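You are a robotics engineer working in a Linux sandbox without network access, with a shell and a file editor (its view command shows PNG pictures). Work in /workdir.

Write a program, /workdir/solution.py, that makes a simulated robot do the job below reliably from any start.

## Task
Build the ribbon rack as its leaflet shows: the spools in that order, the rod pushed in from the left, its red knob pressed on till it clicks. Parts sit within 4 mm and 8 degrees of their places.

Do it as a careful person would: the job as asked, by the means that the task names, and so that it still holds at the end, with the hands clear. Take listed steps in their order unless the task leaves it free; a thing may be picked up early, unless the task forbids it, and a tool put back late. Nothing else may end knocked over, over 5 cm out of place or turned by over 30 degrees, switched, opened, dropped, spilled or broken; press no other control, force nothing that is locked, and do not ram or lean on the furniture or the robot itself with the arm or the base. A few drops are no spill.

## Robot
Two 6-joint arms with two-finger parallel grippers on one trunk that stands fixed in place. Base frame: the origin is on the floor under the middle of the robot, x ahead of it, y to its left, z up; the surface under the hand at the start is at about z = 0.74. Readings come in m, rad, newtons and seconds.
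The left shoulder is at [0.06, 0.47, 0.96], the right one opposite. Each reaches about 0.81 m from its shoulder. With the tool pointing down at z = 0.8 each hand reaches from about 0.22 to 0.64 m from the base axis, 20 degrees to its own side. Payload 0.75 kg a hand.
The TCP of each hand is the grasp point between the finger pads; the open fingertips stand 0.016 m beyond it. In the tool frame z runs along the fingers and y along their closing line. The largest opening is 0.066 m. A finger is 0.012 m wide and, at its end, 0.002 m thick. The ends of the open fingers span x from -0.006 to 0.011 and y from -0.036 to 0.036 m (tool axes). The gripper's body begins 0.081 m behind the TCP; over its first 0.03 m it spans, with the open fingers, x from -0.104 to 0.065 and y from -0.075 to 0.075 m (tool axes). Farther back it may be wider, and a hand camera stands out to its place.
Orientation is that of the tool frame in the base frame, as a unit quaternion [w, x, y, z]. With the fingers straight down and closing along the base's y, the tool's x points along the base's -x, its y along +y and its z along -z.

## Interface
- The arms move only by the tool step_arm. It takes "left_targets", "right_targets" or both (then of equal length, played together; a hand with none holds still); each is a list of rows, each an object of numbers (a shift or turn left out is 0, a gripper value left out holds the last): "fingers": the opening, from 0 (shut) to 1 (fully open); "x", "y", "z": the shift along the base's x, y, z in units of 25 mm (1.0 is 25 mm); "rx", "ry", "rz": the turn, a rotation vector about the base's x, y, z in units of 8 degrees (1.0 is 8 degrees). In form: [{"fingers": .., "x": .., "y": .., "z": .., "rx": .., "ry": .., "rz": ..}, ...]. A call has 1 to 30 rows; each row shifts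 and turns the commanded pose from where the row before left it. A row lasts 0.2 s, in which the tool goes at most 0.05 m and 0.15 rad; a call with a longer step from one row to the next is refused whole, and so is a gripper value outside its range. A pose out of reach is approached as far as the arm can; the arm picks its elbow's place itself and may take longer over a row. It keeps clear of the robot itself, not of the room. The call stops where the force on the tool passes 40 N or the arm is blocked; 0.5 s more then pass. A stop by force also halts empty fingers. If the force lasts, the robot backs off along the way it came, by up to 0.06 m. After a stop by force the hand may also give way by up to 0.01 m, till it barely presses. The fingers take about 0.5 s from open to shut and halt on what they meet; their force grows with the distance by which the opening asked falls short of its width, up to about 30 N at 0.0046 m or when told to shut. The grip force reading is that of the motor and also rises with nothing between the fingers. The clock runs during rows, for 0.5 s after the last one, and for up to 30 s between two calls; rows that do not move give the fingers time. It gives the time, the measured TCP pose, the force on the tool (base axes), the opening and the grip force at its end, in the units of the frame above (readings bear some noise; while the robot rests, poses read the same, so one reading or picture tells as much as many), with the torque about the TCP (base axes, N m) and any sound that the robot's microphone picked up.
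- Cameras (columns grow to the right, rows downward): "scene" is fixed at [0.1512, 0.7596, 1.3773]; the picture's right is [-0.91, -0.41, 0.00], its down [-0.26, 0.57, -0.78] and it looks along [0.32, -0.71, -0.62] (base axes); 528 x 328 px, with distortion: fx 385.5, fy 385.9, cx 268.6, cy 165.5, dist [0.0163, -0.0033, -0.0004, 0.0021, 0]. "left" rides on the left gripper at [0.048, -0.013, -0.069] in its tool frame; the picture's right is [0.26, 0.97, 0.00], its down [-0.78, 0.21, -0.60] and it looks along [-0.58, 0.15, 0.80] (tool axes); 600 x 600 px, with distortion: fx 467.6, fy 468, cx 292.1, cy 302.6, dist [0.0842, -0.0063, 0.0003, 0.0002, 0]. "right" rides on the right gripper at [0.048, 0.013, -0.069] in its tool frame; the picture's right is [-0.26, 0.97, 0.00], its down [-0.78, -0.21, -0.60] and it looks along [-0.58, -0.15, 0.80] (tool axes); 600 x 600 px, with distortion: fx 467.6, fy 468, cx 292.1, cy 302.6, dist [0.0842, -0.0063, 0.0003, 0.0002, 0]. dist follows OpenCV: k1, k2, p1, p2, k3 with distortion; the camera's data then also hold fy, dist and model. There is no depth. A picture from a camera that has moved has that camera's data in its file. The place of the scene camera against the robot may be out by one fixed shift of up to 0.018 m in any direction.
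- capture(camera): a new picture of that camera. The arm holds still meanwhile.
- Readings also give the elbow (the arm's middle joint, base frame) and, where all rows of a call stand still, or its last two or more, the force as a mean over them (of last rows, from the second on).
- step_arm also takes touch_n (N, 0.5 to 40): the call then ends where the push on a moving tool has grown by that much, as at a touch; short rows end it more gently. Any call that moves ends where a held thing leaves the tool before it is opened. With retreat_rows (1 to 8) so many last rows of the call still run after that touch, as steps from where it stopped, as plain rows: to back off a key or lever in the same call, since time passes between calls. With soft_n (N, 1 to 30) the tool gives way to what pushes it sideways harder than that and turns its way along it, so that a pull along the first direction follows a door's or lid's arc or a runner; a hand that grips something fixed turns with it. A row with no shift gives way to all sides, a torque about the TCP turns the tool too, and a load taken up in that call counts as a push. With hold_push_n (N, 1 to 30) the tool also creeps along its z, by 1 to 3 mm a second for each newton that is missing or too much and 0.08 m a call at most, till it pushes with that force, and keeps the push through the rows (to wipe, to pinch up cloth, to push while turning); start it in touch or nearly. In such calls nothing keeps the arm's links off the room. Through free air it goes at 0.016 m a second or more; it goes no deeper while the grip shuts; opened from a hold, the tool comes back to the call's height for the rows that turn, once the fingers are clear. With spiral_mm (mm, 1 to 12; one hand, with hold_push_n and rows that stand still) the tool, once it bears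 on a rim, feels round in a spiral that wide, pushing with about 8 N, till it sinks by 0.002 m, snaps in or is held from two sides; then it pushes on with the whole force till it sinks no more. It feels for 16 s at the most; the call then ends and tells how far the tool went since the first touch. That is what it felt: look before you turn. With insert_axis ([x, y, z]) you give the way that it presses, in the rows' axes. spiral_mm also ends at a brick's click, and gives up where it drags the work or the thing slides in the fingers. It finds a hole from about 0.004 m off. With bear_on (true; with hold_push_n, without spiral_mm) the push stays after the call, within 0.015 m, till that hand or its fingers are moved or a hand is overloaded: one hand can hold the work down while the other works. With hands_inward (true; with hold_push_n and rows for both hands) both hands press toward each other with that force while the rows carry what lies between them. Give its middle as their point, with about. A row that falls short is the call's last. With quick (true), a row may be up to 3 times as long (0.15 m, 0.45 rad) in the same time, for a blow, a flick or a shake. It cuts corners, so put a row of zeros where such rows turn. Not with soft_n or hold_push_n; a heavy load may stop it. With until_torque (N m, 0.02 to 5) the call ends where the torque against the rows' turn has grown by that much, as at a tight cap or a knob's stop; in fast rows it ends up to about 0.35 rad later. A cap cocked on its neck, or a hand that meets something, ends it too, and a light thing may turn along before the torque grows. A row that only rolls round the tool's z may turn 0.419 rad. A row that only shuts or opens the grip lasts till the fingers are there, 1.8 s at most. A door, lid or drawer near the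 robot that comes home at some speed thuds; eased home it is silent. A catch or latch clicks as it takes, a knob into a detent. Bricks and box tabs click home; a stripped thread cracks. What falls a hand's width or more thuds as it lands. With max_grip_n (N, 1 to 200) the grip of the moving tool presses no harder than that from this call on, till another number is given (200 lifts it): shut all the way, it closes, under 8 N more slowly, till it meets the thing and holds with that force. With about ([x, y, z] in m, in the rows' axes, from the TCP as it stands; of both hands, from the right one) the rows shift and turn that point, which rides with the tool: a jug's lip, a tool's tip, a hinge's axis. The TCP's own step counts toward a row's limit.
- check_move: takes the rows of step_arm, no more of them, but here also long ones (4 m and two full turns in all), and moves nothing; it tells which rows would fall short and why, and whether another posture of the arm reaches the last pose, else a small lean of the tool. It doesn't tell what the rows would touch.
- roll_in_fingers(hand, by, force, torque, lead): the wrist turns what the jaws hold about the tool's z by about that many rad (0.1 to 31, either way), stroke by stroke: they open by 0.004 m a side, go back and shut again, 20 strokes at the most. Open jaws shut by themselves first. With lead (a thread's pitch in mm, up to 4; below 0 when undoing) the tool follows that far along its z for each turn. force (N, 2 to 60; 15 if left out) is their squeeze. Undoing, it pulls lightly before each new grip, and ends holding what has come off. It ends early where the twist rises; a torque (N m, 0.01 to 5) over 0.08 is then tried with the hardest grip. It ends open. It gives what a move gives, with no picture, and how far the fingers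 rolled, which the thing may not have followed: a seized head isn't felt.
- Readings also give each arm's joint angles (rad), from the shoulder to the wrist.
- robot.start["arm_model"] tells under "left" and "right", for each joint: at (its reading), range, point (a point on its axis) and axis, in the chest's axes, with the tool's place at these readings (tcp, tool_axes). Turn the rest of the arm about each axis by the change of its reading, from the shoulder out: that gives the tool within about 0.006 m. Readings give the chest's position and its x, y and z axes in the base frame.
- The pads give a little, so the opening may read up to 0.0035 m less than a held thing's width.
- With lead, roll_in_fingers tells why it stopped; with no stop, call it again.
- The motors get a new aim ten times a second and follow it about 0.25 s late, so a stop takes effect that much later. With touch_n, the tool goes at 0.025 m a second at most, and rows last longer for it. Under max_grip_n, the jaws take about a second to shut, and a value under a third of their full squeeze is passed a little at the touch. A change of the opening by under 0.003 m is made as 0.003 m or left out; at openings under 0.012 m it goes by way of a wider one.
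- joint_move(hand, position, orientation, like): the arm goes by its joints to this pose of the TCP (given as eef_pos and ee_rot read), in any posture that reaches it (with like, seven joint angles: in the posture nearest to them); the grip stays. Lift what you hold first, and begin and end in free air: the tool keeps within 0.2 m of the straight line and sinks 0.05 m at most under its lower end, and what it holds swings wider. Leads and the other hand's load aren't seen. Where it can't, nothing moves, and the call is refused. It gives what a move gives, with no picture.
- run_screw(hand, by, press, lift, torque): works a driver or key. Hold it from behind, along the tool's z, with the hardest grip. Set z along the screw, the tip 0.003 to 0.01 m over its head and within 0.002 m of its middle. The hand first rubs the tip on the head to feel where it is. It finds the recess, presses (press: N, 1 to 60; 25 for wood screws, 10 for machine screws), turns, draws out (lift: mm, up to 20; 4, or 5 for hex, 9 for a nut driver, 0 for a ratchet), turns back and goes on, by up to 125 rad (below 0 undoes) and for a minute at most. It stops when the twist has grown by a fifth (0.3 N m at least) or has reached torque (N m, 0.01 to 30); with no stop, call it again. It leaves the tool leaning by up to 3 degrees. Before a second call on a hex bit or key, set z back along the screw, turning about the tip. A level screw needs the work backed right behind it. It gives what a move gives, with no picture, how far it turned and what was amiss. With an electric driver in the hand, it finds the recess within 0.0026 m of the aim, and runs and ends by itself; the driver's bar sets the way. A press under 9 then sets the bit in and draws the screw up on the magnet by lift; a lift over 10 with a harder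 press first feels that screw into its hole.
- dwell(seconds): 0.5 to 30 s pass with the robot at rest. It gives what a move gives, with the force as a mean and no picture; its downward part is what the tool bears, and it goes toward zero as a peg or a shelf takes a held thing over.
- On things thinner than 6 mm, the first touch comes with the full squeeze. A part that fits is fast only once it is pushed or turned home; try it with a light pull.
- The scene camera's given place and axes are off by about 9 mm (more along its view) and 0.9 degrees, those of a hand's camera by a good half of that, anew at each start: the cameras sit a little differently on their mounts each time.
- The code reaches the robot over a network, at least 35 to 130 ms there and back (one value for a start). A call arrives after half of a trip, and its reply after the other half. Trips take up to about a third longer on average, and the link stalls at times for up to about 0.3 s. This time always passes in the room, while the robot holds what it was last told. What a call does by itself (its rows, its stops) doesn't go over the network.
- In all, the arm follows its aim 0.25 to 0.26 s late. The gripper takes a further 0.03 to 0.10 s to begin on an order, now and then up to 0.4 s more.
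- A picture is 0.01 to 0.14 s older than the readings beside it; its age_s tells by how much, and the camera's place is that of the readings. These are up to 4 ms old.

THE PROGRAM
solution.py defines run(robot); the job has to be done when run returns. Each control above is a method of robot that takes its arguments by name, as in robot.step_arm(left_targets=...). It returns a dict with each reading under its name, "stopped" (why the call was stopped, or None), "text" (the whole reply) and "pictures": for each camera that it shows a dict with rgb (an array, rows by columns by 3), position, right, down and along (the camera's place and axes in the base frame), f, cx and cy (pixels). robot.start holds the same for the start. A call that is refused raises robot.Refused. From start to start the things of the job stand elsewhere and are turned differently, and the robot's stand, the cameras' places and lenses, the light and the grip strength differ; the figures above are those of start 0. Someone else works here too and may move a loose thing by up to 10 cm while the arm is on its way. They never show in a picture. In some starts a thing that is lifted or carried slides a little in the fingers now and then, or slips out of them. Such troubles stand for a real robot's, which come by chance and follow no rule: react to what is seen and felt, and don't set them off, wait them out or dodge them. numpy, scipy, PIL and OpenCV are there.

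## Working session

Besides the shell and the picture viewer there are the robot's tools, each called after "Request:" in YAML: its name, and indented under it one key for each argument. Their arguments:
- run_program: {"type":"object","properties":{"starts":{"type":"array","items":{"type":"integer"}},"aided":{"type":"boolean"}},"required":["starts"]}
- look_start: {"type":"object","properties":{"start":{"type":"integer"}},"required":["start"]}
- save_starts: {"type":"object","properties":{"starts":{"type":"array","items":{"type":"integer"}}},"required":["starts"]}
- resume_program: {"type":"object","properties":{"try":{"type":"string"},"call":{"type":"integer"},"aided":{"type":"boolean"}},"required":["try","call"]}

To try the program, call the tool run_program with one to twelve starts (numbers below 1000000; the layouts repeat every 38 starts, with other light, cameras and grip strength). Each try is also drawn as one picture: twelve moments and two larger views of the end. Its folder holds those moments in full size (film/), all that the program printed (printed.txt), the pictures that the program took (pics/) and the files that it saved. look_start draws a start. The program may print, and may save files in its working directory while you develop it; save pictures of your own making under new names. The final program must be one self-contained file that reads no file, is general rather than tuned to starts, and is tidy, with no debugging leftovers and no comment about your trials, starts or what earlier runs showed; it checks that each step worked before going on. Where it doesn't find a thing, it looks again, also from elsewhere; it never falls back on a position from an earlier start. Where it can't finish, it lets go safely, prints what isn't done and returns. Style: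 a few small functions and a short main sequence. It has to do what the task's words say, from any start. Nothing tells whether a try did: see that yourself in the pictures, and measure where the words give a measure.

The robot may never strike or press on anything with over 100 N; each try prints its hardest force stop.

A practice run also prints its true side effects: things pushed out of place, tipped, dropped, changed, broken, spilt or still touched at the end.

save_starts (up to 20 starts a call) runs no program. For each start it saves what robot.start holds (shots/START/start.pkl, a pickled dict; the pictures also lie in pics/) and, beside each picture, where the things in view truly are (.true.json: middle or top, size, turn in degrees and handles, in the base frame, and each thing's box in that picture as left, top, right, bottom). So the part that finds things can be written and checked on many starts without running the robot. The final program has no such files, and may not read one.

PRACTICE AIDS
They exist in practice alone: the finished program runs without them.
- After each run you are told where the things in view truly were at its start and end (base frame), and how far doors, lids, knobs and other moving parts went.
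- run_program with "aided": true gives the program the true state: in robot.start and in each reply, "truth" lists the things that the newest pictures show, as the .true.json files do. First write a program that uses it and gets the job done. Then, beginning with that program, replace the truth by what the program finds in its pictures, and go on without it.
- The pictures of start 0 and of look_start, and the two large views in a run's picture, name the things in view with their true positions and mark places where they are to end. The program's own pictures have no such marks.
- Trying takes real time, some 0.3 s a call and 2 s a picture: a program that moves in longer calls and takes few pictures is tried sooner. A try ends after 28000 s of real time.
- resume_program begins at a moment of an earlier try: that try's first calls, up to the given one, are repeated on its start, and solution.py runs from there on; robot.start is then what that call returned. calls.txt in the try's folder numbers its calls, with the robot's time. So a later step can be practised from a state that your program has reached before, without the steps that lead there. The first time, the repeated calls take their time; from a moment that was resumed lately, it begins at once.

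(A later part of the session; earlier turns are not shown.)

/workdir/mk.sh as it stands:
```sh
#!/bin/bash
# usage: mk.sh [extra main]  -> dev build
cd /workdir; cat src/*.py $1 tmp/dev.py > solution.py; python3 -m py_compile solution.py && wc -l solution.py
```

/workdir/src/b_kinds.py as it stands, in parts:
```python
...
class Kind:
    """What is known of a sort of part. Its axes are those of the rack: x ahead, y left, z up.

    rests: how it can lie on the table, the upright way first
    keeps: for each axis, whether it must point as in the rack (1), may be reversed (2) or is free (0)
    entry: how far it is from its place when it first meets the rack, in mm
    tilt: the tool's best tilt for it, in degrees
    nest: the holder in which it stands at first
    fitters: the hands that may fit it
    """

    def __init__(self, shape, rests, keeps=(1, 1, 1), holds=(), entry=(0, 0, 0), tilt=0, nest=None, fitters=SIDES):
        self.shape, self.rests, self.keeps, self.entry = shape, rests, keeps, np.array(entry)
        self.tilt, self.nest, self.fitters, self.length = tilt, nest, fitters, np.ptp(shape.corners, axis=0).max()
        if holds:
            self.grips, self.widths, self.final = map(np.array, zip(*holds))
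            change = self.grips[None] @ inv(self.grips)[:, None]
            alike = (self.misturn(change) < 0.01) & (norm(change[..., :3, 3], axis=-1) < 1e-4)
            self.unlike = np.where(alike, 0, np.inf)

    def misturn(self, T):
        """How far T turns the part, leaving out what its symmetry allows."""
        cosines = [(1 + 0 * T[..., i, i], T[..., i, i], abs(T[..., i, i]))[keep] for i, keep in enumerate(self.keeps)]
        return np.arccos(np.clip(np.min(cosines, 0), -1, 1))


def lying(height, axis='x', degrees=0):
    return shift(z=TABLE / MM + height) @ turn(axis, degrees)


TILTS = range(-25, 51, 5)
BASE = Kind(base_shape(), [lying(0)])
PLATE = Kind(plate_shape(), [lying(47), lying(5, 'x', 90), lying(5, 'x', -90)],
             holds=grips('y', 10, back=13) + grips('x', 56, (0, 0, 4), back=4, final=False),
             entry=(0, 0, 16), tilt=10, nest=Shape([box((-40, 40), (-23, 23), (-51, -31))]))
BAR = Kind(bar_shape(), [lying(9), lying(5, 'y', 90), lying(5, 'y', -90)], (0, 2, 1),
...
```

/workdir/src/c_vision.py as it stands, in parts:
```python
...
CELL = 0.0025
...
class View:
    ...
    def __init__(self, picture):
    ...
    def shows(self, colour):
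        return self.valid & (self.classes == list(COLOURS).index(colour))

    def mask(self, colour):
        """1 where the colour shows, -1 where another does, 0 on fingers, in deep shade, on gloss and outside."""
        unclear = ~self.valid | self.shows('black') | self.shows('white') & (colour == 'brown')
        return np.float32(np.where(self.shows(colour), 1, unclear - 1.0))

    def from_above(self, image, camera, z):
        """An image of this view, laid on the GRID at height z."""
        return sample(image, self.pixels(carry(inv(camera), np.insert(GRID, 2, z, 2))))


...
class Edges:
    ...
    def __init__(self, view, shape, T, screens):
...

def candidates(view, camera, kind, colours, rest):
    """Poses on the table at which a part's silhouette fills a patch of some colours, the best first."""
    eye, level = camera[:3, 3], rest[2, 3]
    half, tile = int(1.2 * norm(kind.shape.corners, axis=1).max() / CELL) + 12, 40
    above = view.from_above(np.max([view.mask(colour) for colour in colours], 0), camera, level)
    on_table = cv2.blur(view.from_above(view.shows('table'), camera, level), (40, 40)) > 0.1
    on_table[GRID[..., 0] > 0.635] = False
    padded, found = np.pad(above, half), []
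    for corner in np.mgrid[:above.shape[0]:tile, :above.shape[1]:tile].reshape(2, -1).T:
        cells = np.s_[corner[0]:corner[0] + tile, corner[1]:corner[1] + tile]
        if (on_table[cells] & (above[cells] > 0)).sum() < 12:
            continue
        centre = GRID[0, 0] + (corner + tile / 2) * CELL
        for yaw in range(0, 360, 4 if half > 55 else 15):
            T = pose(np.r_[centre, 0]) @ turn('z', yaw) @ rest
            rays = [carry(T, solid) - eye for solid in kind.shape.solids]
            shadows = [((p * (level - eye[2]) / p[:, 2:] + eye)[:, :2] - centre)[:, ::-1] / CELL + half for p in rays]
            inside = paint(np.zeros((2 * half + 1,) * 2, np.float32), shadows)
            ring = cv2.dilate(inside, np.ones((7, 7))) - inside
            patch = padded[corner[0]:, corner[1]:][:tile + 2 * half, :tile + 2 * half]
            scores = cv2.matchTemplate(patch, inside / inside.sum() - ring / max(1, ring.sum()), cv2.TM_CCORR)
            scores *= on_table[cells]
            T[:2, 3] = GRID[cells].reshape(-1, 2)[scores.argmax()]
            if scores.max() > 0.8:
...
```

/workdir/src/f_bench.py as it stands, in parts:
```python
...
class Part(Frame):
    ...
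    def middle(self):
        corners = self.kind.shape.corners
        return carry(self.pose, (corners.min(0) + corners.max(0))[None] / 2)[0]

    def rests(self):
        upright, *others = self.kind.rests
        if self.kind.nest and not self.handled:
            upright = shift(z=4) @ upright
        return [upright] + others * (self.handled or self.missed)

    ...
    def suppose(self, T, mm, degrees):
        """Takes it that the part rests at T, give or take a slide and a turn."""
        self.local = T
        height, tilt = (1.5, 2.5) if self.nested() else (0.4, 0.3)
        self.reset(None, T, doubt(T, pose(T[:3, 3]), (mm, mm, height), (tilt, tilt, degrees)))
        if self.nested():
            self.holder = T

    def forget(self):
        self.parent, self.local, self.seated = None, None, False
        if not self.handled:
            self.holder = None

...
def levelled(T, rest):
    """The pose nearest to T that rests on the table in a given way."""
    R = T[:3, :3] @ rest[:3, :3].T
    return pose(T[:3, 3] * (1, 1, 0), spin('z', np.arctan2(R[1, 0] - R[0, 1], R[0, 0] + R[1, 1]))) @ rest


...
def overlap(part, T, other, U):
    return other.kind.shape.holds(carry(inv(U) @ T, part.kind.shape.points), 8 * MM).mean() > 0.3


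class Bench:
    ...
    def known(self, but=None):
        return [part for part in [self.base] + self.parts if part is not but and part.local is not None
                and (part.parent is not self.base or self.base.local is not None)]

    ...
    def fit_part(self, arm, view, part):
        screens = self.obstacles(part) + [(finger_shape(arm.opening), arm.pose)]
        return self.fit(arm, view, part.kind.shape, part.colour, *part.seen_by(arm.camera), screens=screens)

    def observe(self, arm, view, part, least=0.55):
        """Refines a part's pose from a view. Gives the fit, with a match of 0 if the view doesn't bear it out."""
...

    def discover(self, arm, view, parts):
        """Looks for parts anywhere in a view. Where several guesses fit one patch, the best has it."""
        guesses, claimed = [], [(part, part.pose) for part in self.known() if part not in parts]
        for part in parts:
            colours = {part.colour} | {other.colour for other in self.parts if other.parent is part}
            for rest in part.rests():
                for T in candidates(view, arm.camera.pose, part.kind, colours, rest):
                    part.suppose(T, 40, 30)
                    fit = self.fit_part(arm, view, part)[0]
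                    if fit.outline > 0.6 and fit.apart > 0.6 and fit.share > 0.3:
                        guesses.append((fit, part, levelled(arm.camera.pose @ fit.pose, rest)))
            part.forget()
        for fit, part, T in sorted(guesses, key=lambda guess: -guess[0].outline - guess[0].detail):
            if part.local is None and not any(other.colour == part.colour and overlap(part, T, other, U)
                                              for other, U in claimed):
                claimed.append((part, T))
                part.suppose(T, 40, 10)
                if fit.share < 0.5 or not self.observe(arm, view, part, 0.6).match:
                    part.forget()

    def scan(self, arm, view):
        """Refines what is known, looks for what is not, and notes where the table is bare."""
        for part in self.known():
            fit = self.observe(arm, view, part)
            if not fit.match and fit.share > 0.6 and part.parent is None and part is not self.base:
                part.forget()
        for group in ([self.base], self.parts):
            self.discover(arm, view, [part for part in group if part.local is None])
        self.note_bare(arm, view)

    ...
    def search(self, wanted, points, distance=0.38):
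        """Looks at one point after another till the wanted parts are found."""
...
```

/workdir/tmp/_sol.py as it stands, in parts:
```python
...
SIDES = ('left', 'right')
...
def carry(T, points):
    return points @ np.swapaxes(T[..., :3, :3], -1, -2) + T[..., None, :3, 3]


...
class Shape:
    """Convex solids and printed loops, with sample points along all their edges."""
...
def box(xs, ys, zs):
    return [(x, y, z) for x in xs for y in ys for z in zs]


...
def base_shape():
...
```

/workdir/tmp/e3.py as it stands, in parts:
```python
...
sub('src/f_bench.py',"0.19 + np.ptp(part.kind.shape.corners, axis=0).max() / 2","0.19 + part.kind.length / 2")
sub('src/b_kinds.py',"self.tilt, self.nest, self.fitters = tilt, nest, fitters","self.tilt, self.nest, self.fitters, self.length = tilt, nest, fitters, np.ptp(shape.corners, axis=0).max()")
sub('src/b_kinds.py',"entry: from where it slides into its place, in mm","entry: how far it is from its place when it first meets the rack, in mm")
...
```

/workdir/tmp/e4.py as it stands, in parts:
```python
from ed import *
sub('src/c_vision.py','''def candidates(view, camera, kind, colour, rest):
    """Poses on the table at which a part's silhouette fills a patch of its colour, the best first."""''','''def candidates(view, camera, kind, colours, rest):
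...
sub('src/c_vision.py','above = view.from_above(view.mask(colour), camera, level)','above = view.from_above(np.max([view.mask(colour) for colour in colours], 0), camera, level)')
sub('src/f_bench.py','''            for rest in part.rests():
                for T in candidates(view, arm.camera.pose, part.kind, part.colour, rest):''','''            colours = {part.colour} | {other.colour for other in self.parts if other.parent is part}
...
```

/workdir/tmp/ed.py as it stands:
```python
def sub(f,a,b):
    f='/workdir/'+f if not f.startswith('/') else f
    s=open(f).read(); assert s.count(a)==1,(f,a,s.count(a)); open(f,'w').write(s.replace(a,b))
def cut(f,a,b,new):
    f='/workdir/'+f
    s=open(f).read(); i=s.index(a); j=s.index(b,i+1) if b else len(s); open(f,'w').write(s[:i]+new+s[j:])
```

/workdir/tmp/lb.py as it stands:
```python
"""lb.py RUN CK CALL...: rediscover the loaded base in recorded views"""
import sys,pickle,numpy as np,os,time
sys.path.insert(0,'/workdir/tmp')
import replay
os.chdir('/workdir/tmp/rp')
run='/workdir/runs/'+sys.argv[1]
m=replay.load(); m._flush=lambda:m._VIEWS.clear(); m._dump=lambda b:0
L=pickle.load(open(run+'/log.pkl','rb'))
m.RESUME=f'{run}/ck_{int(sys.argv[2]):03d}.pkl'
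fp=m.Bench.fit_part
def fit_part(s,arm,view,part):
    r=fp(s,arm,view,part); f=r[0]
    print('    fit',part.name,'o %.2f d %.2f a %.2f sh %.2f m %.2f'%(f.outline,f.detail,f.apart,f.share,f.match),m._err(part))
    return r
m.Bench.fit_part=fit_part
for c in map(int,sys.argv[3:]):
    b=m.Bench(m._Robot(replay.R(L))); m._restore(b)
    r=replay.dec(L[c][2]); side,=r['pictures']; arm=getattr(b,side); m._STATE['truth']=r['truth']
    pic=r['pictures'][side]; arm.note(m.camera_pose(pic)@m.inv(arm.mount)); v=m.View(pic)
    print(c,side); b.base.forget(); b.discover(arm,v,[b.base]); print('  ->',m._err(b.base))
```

```bash
cd /workdir; cat > tmp/e5.py <<'E'
from ed import *
sub('src/c_vision.py','''def candidates(view, camera, kind, colours, rest):
    """Poses on the table at which a part's silhouette fills a patch of some colours, the best first."""
    eye, level = camera[:3, 3], rest[2, 3]
''','''def candidates(view, camera, part, riders, rest):
    """Poses on the table at which a part and those that ride on it fill a patch of their colours, the best first."""
    kind, eye, level = part.kind, camera[:3, 3], rest[2, 3]
    solids = kind.shape.solids + [carry(rider.local, solid) for rider in riders for solid in rider.kind.shape.solids]
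''')
sub('src/c_vision.py','above = view.from_above(np.max([view.mask(colour) for colour in colours], 0), camera, level)','above = view.from_above(np.max([view.mask(one.colour) for one in [part] + riders], 0), camera, level)')
sub('src/c_vision.py','rays = [carry(T, solid) - eye for solid in kind.shape.solids]','rays = [carry(T, solid) - eye for solid in solids]')
cut('src/f_bench.py','    def discover(','    def scan(','''    def discover(self, arm, view, parts):
        """Looks for parts anywhere in a view. Where several guesses fit one patch, the best has it."""
        guesses, claimed = [], [(part, part.pose) for part in self.known() if part not in parts]
        for part in parts:
            riders = [other for other in self.parts if other.parent is part]
            for rest in part.rests():
                for T in candidates(view, arm.camera.pose, part, riders, rest):
                    part.suppose(T, 40, 30)
                    fit = self.fit_part(arm, view, part)[0]
                    if min(fit.outline, fit.apart) > 0.6 and fit.share > 0.3:
                        guesses.append((fit, part, levelled(arm.camera.pose @ fit.pose, rest), 0.3 if riders else 0.5))
            part.forget()
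        for fit, part, T, share in sorted(guesses, key=lambda guess: -guess[0].outline - guess[0].detail):
            if part.local is None and not any(other.colour == part.colour and overlap(part, T, other, U)
                                              for other, U in claimed):
                claimed.append((part, T))
                part.suppose(T, 40, 10)
                clear = fit.outline * fit.detail * fit.apart > part.kind.clarity * (0.8 if part.missed else 1)
                if not (clear and fit.share > share and self.observe(arm, view, part, 0.6).match):
                    part.forget()

''')
sub('src/b_kinds.py','''    fitters: the hands that may fit it
''','''    fitters: the hands that may fit it
    clarity: how well a picture must bear it out for it to count as found; more where other things have its colour
''')
sub('src/b_kinds.py','''    def __init__(self, shape, rests, keeps=(1, 1, 1), holds=(), entry=(0, 0, 0), tilt=0, nest=None, fitters=SIDES):
        self.shape, self.rests, self.keeps, self.entry = shape, rests, keeps, np.array(entry)
''','''    def __init__(self, shape, rests, keeps=(1, 1, 1), holds=(), entry=(0, 0, 0), tilt=0, nest=None, fitters=SIDES,
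                 clarity=0.3):
        self.shape, self.rests, self.keeps, self.entry, self.clarity = shape, rests, keeps, np.array(entry), clarity
''')
sub('src/b_kinds.py','entry=(0, 0, 16), tilt=10, nest=Shape([box((-40, 40), (-23, 23), (-51, -31))]))','entry=(0, 0, 16), tilt=10, nest=Shape([box((-40, 40), (-23, 23), (-51, -31))]), clarity=0.7)')
sub('src/b_kinds.py','BASE = Kind(base_shape(), [lying(0)])','BASE = Kind(base_shape(), [lying(0)], clarity=0.55)')
E
cd tmp; python3 e5.py; cd ..; ./mk.sh; python3 tmp/lb.py 021_start13 245 247 249 251 253 256 | cut -c1-160;  python3 tmp/lb.py 021_start8 304 306 308 310 312| cut -c1-160
```

```text
1616 solution.py
247 right
    fit base o 0.68 d 0.76 a 0.99 sh 0.45 m 0.68 at [422.5 -50.  762. ] yaw 70.0 ERR [-20.5   6.    0. ] (yaw -90.0 tilt 0)
    fit base o 0.64 d 0.55 a 0.99 sh 0.47 m 0.64 at [422.5 -50.  762. ] yaw -78.0 ERR [-20.5   6.    0. ] (yaw -90.0 tilt 0)
  -> 
249 right
    fit base o 0.77 d 0.66 a 0.99 sh 0.46 m 0.77 at [425.  -47.5 762. ] yaw -78.0 ERR [-18.    8.5   0. ] (yaw -90.0 tilt 0)
    fit base o 0.75 d 0.83 a 0.99 sh 0.52 m 0.75 at [425. -50. 762.] yaw 78.0 ERR [-18.   6.   0.] (yaw -90.0 tilt 0)
    fit base o 0.99 d 0.88 a 1.00 sh 0.65 m 0.99 at [439.8 -47.2 762. ] yaw 90.9 ERR [-3.2  8.8  0. ] (yaw -90.0 tilt 0)
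  -> at [439.2 -47.5 762. ] yaw 90.8 ERR [-3.8  8.5  0. ] (yaw -90.0 tilt 0)
251 right
    fit base o 0.98 d 0.70 a 1.00 sh 0.56 m 0.98 at [422.5 -47.5 762. ] yaw 74.0 ERR [-20.5   8.5   0. ] (yaw -90.0 tilt 0)
    fit base o 0.92 d 0.55 a 1.00 sh 0.57 m 0.92 at [422.5 -47.5 762. ] yaw -106.0 ERR [-20.5   8.5   0. ] (yaw -90.0 tilt 0)
    fit base o 0.92 d 0.50 a 1.00 sh 0.75 m 0.92 at [470.  -47.5 762. ] yaw -90.0 ERR [27.   8.5  0. ] (yaw -90.0 tilt 0)
    fit base o 0.96 d 0.82 a 1.00 sh 0.49 m 0.96 at [440.7 -47.7 762. ] yaw 90.6 ERR [-2.3  8.3  0. ] (yaw -90.0 tilt 0)
  -> at [440.1 -47.4 762. ] yaw 90.7 ERR [-2.9  8.6  0. ] (yaw -90.0 tilt 0)
253 right
  -> 
256 left
    fit base o 0.72 d 0.92 a 0.99 sh 0.25 m 0.72 at [422.5 -52.5 762. ] yaw 106.0 ERR [-20.5   3.5   0. ] (yaw -90.0 tilt 0)
    fit base o 0.79 d 0.64 a 1.00 sh 0.33 m 0.79 at [425.  -47.5 762. ] yaw -66.0 ERR [-18.    8.5   0. ] (yaw -90.0 tilt 0)
  -> 
306 right
    fit base o 0.52 d 0.54 a 0.97 sh 0.50 m 0.52 at [380. -50. 762.] yaw -78.0 ERR [-13.   4.   0.] (yaw -90.0 tilt 0)
    fit base o 0.56 d 0.75 a 0.96 sh 0.53 m 0.56 at [377.5 -50.  762. ] yaw 70.0 ERR [-15.5   4.    0. ] (yaw -90.0 tilt 0)
    fit base o 0.60 d 0.53 a 0.97 sh 0.49 m 0.60 at [380. -50. 762.] yaw -118.0 ERR [-13.   4.   0.] (yaw -90.0 tilt 0)
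  -> 
308 right
    fit base o 0.74 d 0.80 a 0.99 sh 0.55 m 0.74 at [380. -50. 762.] yaw 78.0 ERR [-13.   4.   0.] (yaw -90.0 tilt 0)
    fit base o 0.74 d 0.60 a 0.99 sh 0.54 m 0.74 at [380. -50. 762.] yaw -106.0 ERR [-13.   4.   0.] (yaw -90.0 tilt 0)
    fit base o 0.06 d 0.24 a 0.97 sh 0.45 m 0.06 at [ 632.5 -140.   762. ] yaw -94.0 ERR [239.5 -86.    0. ] (yaw -90.0 tilt 0)
    fit base o 0.97 d 0.91 a 1.00 sh 0.64 m 0.97 at [396.4 -50.2 762. ] yaw 90.5 ERR [3.4 3.8 0. ] (yaw -90.0 tilt 0)
  -> at [395.9 -50.3 762. ] yaw 90.3 ERR [ 2.9  3.7 -0. ] (yaw -90.0 tilt 0)
310 right
    fit base o 0.99 d 0.77 a 1.00 sh 0.53 m 0.99 at [380. -50. 762.] yaw 78.0
    fit base o 0.95 d 0.55 a 1.00 sh 0.52 m 0.95 at [380. -50. 762.] yaw -106.0
    fit base o 0.99 d 0.46 a 1.00 sh 0.73 m 0.99 at [425. -50. 762.] yaw -70.0
    fit base o 0.98 d 0.76 a 1.00 sh 0.56 m 0.98 at [425. -50. 762.] yaw 110.0
    fit base o 1.00 d 0.92 a 1.00 sh 0.50 m 1.00 at [397.3 -51.1 762. ] yaw 90.3
  -> at [397.2 -50.6 762. ] yaw 90.2
312 right
    fit base o 0.93 d 0.63 a 1.00 sh 0.44 m 0.93 at [380.  -52.5 762. ] yaw -78.0
    fit base o 0.94 d 0.91 a 1.00 sh 0.37 m 0.94 at [380.  -52.5 762. ] yaw 102.0
    fit base o 1.00 d 0.91 a 1.00 sh 0.50 m 1.00 at [397.4 -51.2 762. ] yaw 90.2
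  -> at [397.  -50.4 762. ] yaw 90.2
```

```bash
cd /workdir; cat > tmp/e6.py <<'E'
from ed import *
sub('src/c_vision.py','''    on_table = cv2.blur(view.from_above(view.shows('table'), camera, level), (40, 40)) > 0.1
''','''    around = 36 + int(np.ptp(kind.shape.corners, axis=0)[:2].min() / CELL)
    on_table = cv2.blur(view.from_above(view.shows('table'), camera, level), (around, around)) > 0.1
''')
E
cd tmp; python3 e6.py; cd ..; ./mk.sh; python3 tmp/lb.py 021_start13 245 247 249 251 253 256 | cut -c1-160;  python3 tmp/lb.py 021_start8 304 306 308 | cut -c1-160
```

```text
1617 solution.py
247 right
    fit base o 0.94 d 0.49 a 1.00 sh 0.54 m 0.94 at [440. -50. 762.] yaw -90.0 ERR [-3.  6.  0.] (yaw -90.0 tilt 0)
    fit base o 0.92 d 0.84 a 1.00 sh 0.55 m 0.92 at [440. -50. 762.] yaw 90.0 ERR [-3.  6.  0.] (yaw -90.0 tilt 0)
    fit base o 1.00 d 0.86 a 1.00 sh 0.57 m 1.00 at [439.7 -47.4 762. ] yaw 90.7 ERR [-3.3  8.6  0. ] (yaw -90.0 tilt 0)
  -> at [439.3 -47.2 762. ] yaw 90.6 ERR [-3.7  8.8  0. ] (yaw -90.0 tilt 0)
249 right
    fit base o 0.97 d 0.64 a 1.00 sh 0.55 m 0.97 at [440. -50. 762.] yaw -90.0 ERR [-3.  6.  0.] (yaw -90.0 tilt 0)
    fit base o 0.96 d 0.88 a 1.00 sh 0.63 m 0.96 at [442.5 -50.  762. ] yaw 90.0 ERR [-0.5  6.   0. ] (yaw -90.0 tilt 0)
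    fit base o 0.99 d 0.88 a 1.00 sh 0.65 m 0.99 at [439.7 -47.1 762. ] yaw 90.8 ERR [-3.3  8.9  0. ] (yaw -90.0 tilt 0)
  -> at [439.2 -47.6 762. ] yaw 90.8 ERR [-3.8  8.4  0. ] (yaw -90.0 tilt 0)
251 right
    fit base o 0.95 d 0.79 a 1.00 sh 0.51 m 0.95 at [442.5 -50.  762. ] yaw 90.0 ERR [-0.5  6.   0. ] (yaw -90.0 tilt 0)
    fit base o 0.95 d 0.67 a 1.00 sh 0.51 m 0.95 at [442.5 -50.  762. ] yaw -90.0 ERR [-0.5  6.   0. ] (yaw -90.0 tilt 0)
    fit base o 0.96 d 0.82 a 1.00 sh 0.49 m 0.96 at [440.7 -47.7 762. ] yaw 90.7 ERR [-2.3  8.3  0. ] (yaw -90.0 tilt 0)
  -> at [440.  -47.4 762. ] yaw 90.7 ERR [-3.   8.6  0. ] (yaw -90.0 tilt 0)
253 right
    fit base o 0.95 d 0.71 a 1.00 sh 0.37 m 0.95 at [440. -50. 762.] yaw -90.0 ERR [-3.  6.  0.] (yaw -90.0 tilt 0)
    fit base o 0.98 d 0.92 a 1.00 sh 0.33 m 0.98 at [440. -50. 762.] yaw 90.0 ERR [-3.  6.  0.] (yaw -90.0 tilt 0)
    fit base o 0.99 d 0.93 a 1.00 sh 0.34 m 0.99 at [440.7 -47.3 762. ] yaw 90.6 ERR [-2.3  8.7  0. ] (yaw -90.0 tilt 0)
  -> at [439.4 -46.6 762. ] yaw 90.7 ERR [-3.6  9.4  0. ] (yaw -90.0 tilt 0)
256 left
    fit base o 0.94 d 0.95 a 1.00 sh 0.35 m 0.94 at [437.5 -50.  762. ] yaw 94.0 ERR [-5.5  6.   0. ] (yaw -90.0 tilt 0)
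    fit base o 0.91 d 0.67 a 1.00 sh 0.43 m 0.91 at [440. -50. 762.] yaw -90.0 ERR [-3.  6.  0.] (yaw -90.0 tilt 0)
    fit base o 0.94 d 0.95 a 1.00 sh 0.42 m 0.94 at [441.3 -48.5 762. ] yaw 90.5 ERR [-1.7  7.5  0. ] (yaw -90.0 tilt 0)
  -> at [441.1 -48.7 762. ] yaw 90.5 ERR [-1.9  7.3 -0. ] (yaw -90.0 tilt 0)
306 right
    fit base o 0.74 d 0.51 a 1.00 sh 0.53 m 0.74 at [397.5 -50.  762. ] yaw -90.0 ERR [4.5 4.  0. ] (yaw -90.0 tilt 0)
    fit base o 0.88 d 0.87 a 1.00 sh 0.60 m 0.88 at [397.5 -50.  762. ] yaw 90.0 ERR [4.5 4.  0. ] (yaw -90.0 tilt 0)
    fit base o 0.86 d 0.86 a 1.00 sh 0.59 m 0.86 at [396.5 -50.6 762. ] yaw 90.2 ERR [3.5 3.4 0. ] (yaw -90.0 tilt 0)
  -> at [396.4 -50.4 762. ] yaw 90.2 ERR [ 3.4  3.6 -0. ] (yaw -90.0 tilt 0)
308 right
    fit base o 0.98 d 0.60 a 1.00 sh 0.55 m 0.98 at [397.5 -50.  762. ] yaw -90.0 ERR [4.5 4.  0. ] (yaw -90.0 tilt 0)
    fit base o 0.97 d 0.90 a 1.00 sh 0.64 m 0.97 at [397.5 -50.  762. ] yaw 90.0 ERR [4.5 4.  0. ] (yaw -90.0 tilt 0)
    fit base o 0.06 d 0.24 a 0.97 sh 0.45 m 0.06 at [ 632.5 -140.   762. ] yaw -94.0 ERR [239.5 -86.    0. ] (yaw -90.0 tilt 0)
    fit base o 0.98 d 0.90 a 1.00 sh 0.64 m 0.98 at [396.3 -50.2 762. ] yaw 90.3 ERR [3.3 3.8 0. ] (yaw -90.0 tilt 0)
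  -> at [395.9 -50.3 762. ] yaw 90.3 ERR [ 2.9  3.7 -0. ] (yaw -90.0 tilt 0)
```

```bash
cd /workdir; tail -qn1 runs/021_start*/printed.txt; ls -l --time-style=full-iso runs/021_start*/log.txt | cut -c30-; cat > tmp/e7.py <<'E'
from ed import *
sub('src/f_bench.py','''            part.forget()
            self.scan(arm, view)
            if part.local is None:
                self.search([part], [(*point[:2], 0), (*point[:2], 90)])
            elif norm(part.middle() - point) < 0.025 and''','''            for other in [self.base] + self.parts:
                if (other.kind, other.colour, other.parent) == (part.kind, part.colour, None):
                    other.forget()
            self.scan(arm, view)
            if part.local is None:
                self.search([part], [(*point[:2], 0), (*point[:2], 90)])
            elif norm(part.middle() - point) < 0.055 and''')
E
cd tmp; python3 e7.py; cd ..; ./mk.sh
```

```text
calls 191 clock 475.4 real 736 cpu 121
calls 354 clock 674.2 real 1198 cpu 112
calls 652 clock 1683.8 real 2629 cpu 267
calls 476 clock 845.5 real 1550 cpu 105
calls 468 clock 840.1 real 1538 cpu 139
calls 353 clock 677.9 real 1135 cpu 113
4 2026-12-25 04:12:14.231118926 +0000 runs/021_start0/log.txt
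2 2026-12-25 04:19:24.045110472 +0000 runs/021_start1/log.txt
8 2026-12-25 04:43:14.292810293 +0000 runs/021_start13/log.txt
9 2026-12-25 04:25:44.792970808 +0000 runs/021_start2/log.txt
9 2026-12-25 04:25:03.808000901 +0000 runs/021_start5/log.txt
1 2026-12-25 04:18:20.811379302 +0000 runs/021_start8/log.txt
1619 solution.py
```

Request:
run_program:
  starts: [0,8,13,34]
  aided: true

```text
start 0: the program ran to its end; ended at 419 s after 271 calls; force stops 0; side effects: none; picture: runs/024_start0/film.png
truly, at the start (base frame, m): end plate middle [0.315, -0.157, 0.779], turned -60.0 degrees; end plate middle [0.339, -0.198, 0.779], turned -60.0 degrees; measuring bar middle [0.37, 0.05, 0.749], turned 111.0 degrees; ribbon spool middle [0.448, -0.168, 0.771], turned 177.0 degrees; ribbon spool middle [0.452, -0.096, 0.771], turned 177.0 degrees; ribbon spool middle [0.446, -0.204, 0.771], turned 177.0 degrees; ribbon spool middle [0.45, -0.132, 0.771], turned 177.0 degrees; ribbon rod middle [0.302, 0.311, 0.748], turned 82.0 degrees; rod knob middle [0.452, 0.24, 0.751], turned 175.0 degrees; slotted holder middle [0.343, -0.168, 0.75], turned -60.0 degrees; card reel holder middle [0.449, -0.15, 0.751], turned -93.0 degrees; ribbon rack base middle [0.493, 0.095, 0.762], turned -90.0 degrees
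truly, at the end (base frame, m): end plate middle [0.487, 0.18, 0.779], turned -90.0 degrees; end plate middle [0.486, 0.01, 0.779], turned -90.0 degrees; measuring bar middle [0.37, 0.05, 0.749], turned 111.0 degrees; ribbon spool middle [0.448, -0.168, 0.771], turned 177.0 degrees; ribbon spool middle [0.452, -0.096, 0.771], turned 177.0 degrees; ribbon spool middle [0.446, -0.204, 0.771], turned 177.0 degrees; ribbon spool middle [0.45, -0.132, 0.771], turned 177.0 degrees; ribbon rod middle [0.302, 0.311, 0.748], turned 82.0 degrees; spool pin middle [0.385, 0.49, 0.781], turned 0.0 degrees; spool pin middle [0.385, 0.53, 0.781], turned 0.0 degrees; pin holder middle [0.385, 0.53, 0.751], turned -90.0 degrees; cone holder middle [0.495, 0.485, 0.76], turned 0.0 degrees; cone holder middle [0.49, 0.565, 0.76], turned 0.0 degrees; cone holder middle [0.57, 0.535, 0.76], turned 0.0 degrees; slotted holder middle [0.338, -0.172, 0.75], turned -61.0 degrees; card reel holder middle [0.449, -0.15, 0.751], turned -93.0 degrees
Trouble: the measuring bar is not where it was expected
Trouble: the measuring bar is not where it was expected
Trouble: the measuring bar is not where it was expected
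Trouble: the measuring bar is not where it was expected
Trouble: the measuring bar is not where it was expected
Trouble: the measuring bar is not where it was expected
Trouble: the measuring bar is not where it was expected
Trouble: the measuring bar is not where it was expected
Not fitted: measuring bar, pink spool, yellow spool, teal spool, purple spool, rod, knob
calls 272 clock 418.9 real 601 cpu 79

start 8: the program crashed; ended at 1408 s after 841 calls; force stops 0; side effects: rr bar is still touched; rr bar does not stay where it was left; picture: runs/024_start8/film.png
truly, at the start (base frame, m): end plate middle [0.296, -0.297, 0.779], turned -83.0 degrees; end plate middle [0.302, -0.345, 0.779], turned -83.0 degrees; measuring bar middle [0.267, -0.145, 0.749], turned -68.0 degrees; ribbon spool middle [0.457, -0.272, 0.771], turned -172.0 degrees; ribbon spool middle [0.447, -0.2, 0.771], turned -172.0 degrees; ribbon spool middle [0.463, -0.307, 0.771], turned -172.0 degrees; ribbon spool middle [0.452, -0.236, 0.771], turned -172.0 degrees; ribbon rod middle [0.222, 0.138, 0.748], turned 102.0 degrees; rod knob middle [0.412, 0.145, 0.751], turned 125.0 degrees; ribbon rack base middle [0.393, -0.055, 0.762], turned -90.0 degrees; slotted holder middle [0.317, -0.319, 0.75], turned -83.0 degrees; card reel holder middle [0.455, -0.254, 0.751], turned -82.0 degrees; spool pin middle [0.285, 0.34, 0.781], turned 0.0 degrees; cone holder middle [0.395, 0.335, 0.76], turned 0.0 degrees; ribbon rack leaflet middle [0.679, -0.031, 0.873], turned -86.0 degrees; spool pin middle [0.285, 0.38, 0.781], turned 0.0 degrees
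truly, at the end (base frame, m): end plate middle [0.459, 0.087, 0.83], turned -59.0 degrees; end plate middle [0.397, 0.181, 0.794], turned -62.0 degrees; measuring bar middle [0.279, -0.138, 0.782], turned -90.0 degrees; ribbon spool middle [0.432, 0.166, 0.797], turned -149.0 degrees; ribbon spool middle [0.446, 0.141, 0.803], turned -98.0 degrees; ribbon spool middle [0.458, 0.124, 0.811], turned -113.0 degrees; ribbon spool middle [0.467, 0.105, 0.811], turned -132.0 degrees; ribbon rod middle [0.454, 0.129, 0.807], turned -95.0 degrees; rod knob middle [0.394, 0.217, 0.751], turned -170.0 degrees; slotted holder middle [0.315, -0.322, 0.75], turned -83.0 degrees; card reel holder middle [0.454, -0.26, 0.751], turned -81.0 degrees; ribbon rack base middle [0.434, 0.104, 0.762], turned -62.0 degrees; ribbon rack leaflet middle [0.661, -0.058, 0.873], turned -77.0 degrees
row 2 (left hand): it sank and bears again, or is held from two sides; the commanded pose is now the measured one ['the left tool went since the first touch: [-0.0008, -0.0018, -0.0065]', 'stopped in row 2 (left hand): it sank and bears again, or is held from two sides; the commanded pose is now the measured one']
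not seated measuring bar [-3.7  0.3 15.7]
Trouble: the base was not found
calls 842 clock 1408.2 real 2818 cpu 247
Traceback (most recent call last):
  File "solution.py", line 1413, in run
    build(bench)
    ~~~~~^^^^^^^
  File "solution.py", line 1405, in build
    {ROD: thread, KNOB: press}.get(part.kind, put)(bench, fetch(bench, part))
    ~~~~~~~~~~~~~~~~~~~~~~~~~~~~~~~~~~~~~~~~~~~~~~^^^^^^^^^^^^^^^^^^^^^^^^^^^
  File "solution.py", line 1551, in g
    return f(*a, **k)
  File "solution.py", line 1244, in put
    approach(bench, leg, 0, 0, rim + 50)
    ~~~~~~~~^^^^^^^^^^^^^^^^^^^^^^^^^^^^
  File "solution.py", line 1234, in approach
    bench.locate(bench.base)
    ~~~~~~~~~~~~^^^^^^^^^^^^
  File "solution.py", line 1616, in _loc
    return _locate(b, part)
  File "solution.py", line 984, in locate
    raise Trouble(f'the {part.name} was not found')
<run_path>.Trouble: the base was not found

During handling of the above exception, another exception occurred:

Traceback (most recent call last):
  File "solution.py", line 1570, in run
    _run(_Robot(robot))
    ~~~~^^^^^^^^^^^^^^^
  File "solution.py", line 1417, in run
    recover(bench)
    ~~~~~~~^^^^^^^
  File "solution.py", line 1551, in g
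    return f(*a, **k)
  File "solution.py", line 1391, in recover
    set_down(bench, plan_rest(bench, arm))
    ~~~~~~~~^^^^^^^^^^^^^^^^^^^^^^^^^^^^^^
  File "solution.py", line 1551, in g
    return f(*a, **k)
  File "solution.py", line 1202, in set_down
    sight_load(bench, part)
    ~~~~~~~~~~^^^^^^^^^^^^^
  File "solution.py", line 1156, in sight_load
    seen = follow_rack(bench, arm, view)
  File "solution.py", line 1135, in follow_rack
    bench.base.slide(0.7, 0.3)
    ~~~~~~~~~~~~~~~~^^^^^^^^^^
  File "solution.py", line 802, in slide
    self.loosen(doubt(self.pose, pose(self.pose[:3, 3]), (mm, mm, 0), (0, 0, degrees)))
                                      ~~~~~~~~~^^^^^^^
TypeError: 'NoneType' object is not subscriptable

start 13: the program crashed; ended at 438 s after 199 calls; force stops 0; side effects: rr cheek1 is still touched; picture: runs/024_start13/film.png
truly, at the start (base frame, m): end plate middle [0.255, -0.267, 0.779], turned -99.0 degrees; end plate middle [0.247, -0.314, 0.779], turned -99.0 degrees; measuring bar middle [0.369, -0.381, 0.749], turned 178.0 degrees; ribbon spool middle [0.519, -0.293, 0.771], turned 164.0 degrees; ribbon spool middle [0.539, -0.224, 0.771], turned 164.0 degrees; ribbon spool middle [0.509, -0.328, 0.771], turned 164.0 degrees; ribbon spool middle [0.529, -0.259, 0.771], turned 164.0 degrees; ribbon rod middle [0.265, 0.035, 0.748], turned 112.0 degrees; rod knob middle [0.361, 0.085, 0.751], turned 128.0 degrees; ribbon rack base middle [0.443, -0.055, 0.762], turned -90.0 degrees; slotted holder middle [0.269, -0.293, 0.75], turned -99.0 degrees; card reel holder middle [0.524, -0.276, 0.751], turned -106.0 degrees; spool pin middle [0.335, 0.34, 0.781], turned 0.0 degrees; cone holder middle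 [0.445, 0.335, 0.76], turned 0.0 degrees; pin holder middle [0.335, 0.38, 0.751], turned -90.0 degrees
truly, at the end (base frame, m): end plate middle [0.439, 0.017, 0.779], turned -92.0 degrees; end plate middle [0.272, -0.143, 0.801], turned -31.0 degrees; measuring bar middle [0.369, -0.381, 0.749], turned 178.0 degrees; ribbon spool middle [0.519, -0.293, 0.771], turned 164.0 degrees; ribbon spool middle [0.539, -0.224, 0.771], turned 164.0 degrees; ribbon spool middle [0.509, -0.328, 0.771], turned 164.0 degrees; ribbon spool middle [0.529, -0.259, 0.771], turned 164.0 degrees; ribbon rod middle [0.265, 0.035, 0.748], turned 112.0 degrees; rod knob middle [0.361, 0.085, 0.751], turned 128.0 degrees; slotted holder middle [0.267, -0.297, 0.75], turned -100.0 degrees; ribbon rack base middle [0.442, -0.069, 0.762], turned -92.0 degrees; spool pin middle [0.335, 0.34, 0.781], turned 0.0 degrees; pin holder middle [0.335, 0.38, 0.751], turned -90.0 degrees; cone holder middle [0.445, 0.335, 0.76], turned 0.0 degrees; card reel holder middle [0.524, -0.276, 0.751], turned -106.0 degrees; cone holder middle [0.52, 0.385, 0.76], turned 0.0 degrees
held up right end plate [10.1 -0.7  7.8]
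not seated right end plate [ 2.2 -1.9  7.1]
Trouble: the base was not found
calls 200 clock 437.6 real 709 cpu 105
Traceback (most recent call last):
  File "solution.py", line 1413, in run
    build(bench)
    ~~~~~^^^^^^^
  File "solution.py", line 1405, in build
    {ROD: thread, KNOB: press}.get(part.kind, put)(bench, fetch(bench, part))
    ~~~~~~~~~~~~~~~~~~~~~~~~~~~~~~~~~~~~~~~~~~~~~~^^^^^^^^^^^^^^^^^^^^^^^^^^^
  File "solution.py", line 1551, in g
    return f(*a, **k)
  File "solution.py", line 1244, in put
    approach(bench, leg, 0, 0, rim + 50)
    ~~~~~~~~^^^^^^^^^^^^^^^^^^^^^^^^^^^^
  File "solution.py", line 1234, in approach
    bench.locate(bench.base)
    ~~~~~~~~~~~~^^^^^^^^^^^^
  File "solution.py", line 1616, in _loc
    return _locate(b, part)
  File "solution.py", line 984, in locate
    raise Trouble(f'the {part.name} was not found')
<run_path>.Trouble: the base was not found

During handling of the above exception, another exception occurred:

Traceback (most recent call last):
  File "solution.py", line 1570, in run
    _run(_Robot(robot))
    ~~~~^^^^^^^^^^^^^^^
  File "solution.py", line 1417, in run
    recover(bench)
    ~~~~~~~^^^^^^^
  File "solution.py", line 1551, in g
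    return f(*a, **k)
  File "solution.py", line 1391, in recover
    set_down(bench, plan_rest(bench, arm))
    ~~~~~~~~^^^^^^^^^^^^^^^^^^^^^^^^^^^^^^
  File "solution.py", line 1551, in g
    return f(*a, **k)
  File "solution.py", line 1202, in set_down
    sight_load(bench, part)
    ~~~~~~~~~~^^^^^^^^^^^^^
  File "solution.py", line 1156, in sight_load
    seen = follow_rack(bench, arm, view)
  File "solution.py", line 1135, in follow_rack
    bench.base.slide(0.7, 0.3)
    ~~~~~~~~~~~~~~~~^^^^^^^^^^
  File "solution.py", line 802, in slide
    self.loosen(doubt(self.pose, pose(self.pose[:3, 3]), (mm, mm, 0), (0, 0, degrees)))
                                      ~~~~~~~~~^^^^^^^
TypeError: 'NoneType' object is not subscriptable

start 34: the program ran to its end; ended at 627 s after 435 calls; force stops 0; side effects: none; picture: runs/024_start34/film.png
truly, at the start (base frame, m): end plate middle [0.26, -0.044, 0.779], turned -83.0 degrees; end plate middle [0.266, -0.092, 0.779], turned -83.0 degrees; measuring bar middle [0.299, 0.09, 0.749], turned 59.0 degrees; ribbon spool middle [0.58, -0.026, 0.771], turned -176.0 degrees; ribbon spool middle [0.575, 0.046, 0.771], turned -176.0 degrees; ribbon spool middle [0.583, -0.062, 0.771], turned -176.0 degrees; ribbon spool middle [0.577, 0.01, 0.771], turned -176.0 degrees; ribbon rod middle [0.27, 0.304, 0.748], turned 88.0 degrees; rod knob middle [0.447, 0.244, 0.751], turned 160.0 degrees; slotted holder middle [0.282, -0.066, 0.75], turned -83.0 degrees; ribbon rack base middle [0.443, 0.095, 0.762], turned -90.0 degrees; spool pin middle [0.335, 0.49, 0.781], turned 0.0 degrees; card reel holder middle [0.579, -0.008, 0.751], turned -86.0 degrees; cone holder middle [0.445, 0.485, 0.76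], turned 0.0 degrees; pin holder middle [0.335, 0.53, 0.751], turned -90.0 degrees; cone holder middle [0.52, 0.535, 0.76], turned 0.0 degrees
truly, at the end (base frame, m): end plate middle [0.436, 0.01, 0.779], turned -90.0 degrees; end plate middle [0.438, 0.18, 0.779], turned -90.0 degrees; ribbon spool middle [0.456, 0.112, 0.791], turned 179.0 degrees; ribbon spool middle [0.455, 0.076, 0.791], turned -1.0 degrees; ribbon spool middle [0.577, 0.007, 0.771], turned 3.0 degrees; ribbon rod middle [0.27, 0.304, 0.748], turned 88.0 degrees; spool pin middle [0.335, 0.49, 0.781], turned 0.0 degrees; pin holder middle [0.335, 0.53, 0.751], turned -90.0 degrees; cone holder middle [0.445, 0.485, 0.76], turned 0.0 degrees; cone holder middle [0.52, 0.535, 0.76], turned 0.0 degrees
Trouble: no hand can get at the purple spool
Trouble: no hand can get at the purple spool
Trouble: no hand can get at the purple spool
Trouble: no hand can get at the purple spool
Trouble: no hand can get at the purple spool
Trouble: no hand can get at the purple spool
Trouble: no hand can get at the purple spool
Trouble: no hand can get at the purple spool
Not fitted: purple spool, rod, knob
calls 436 clock 626.5 real 977 cpu 99
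```

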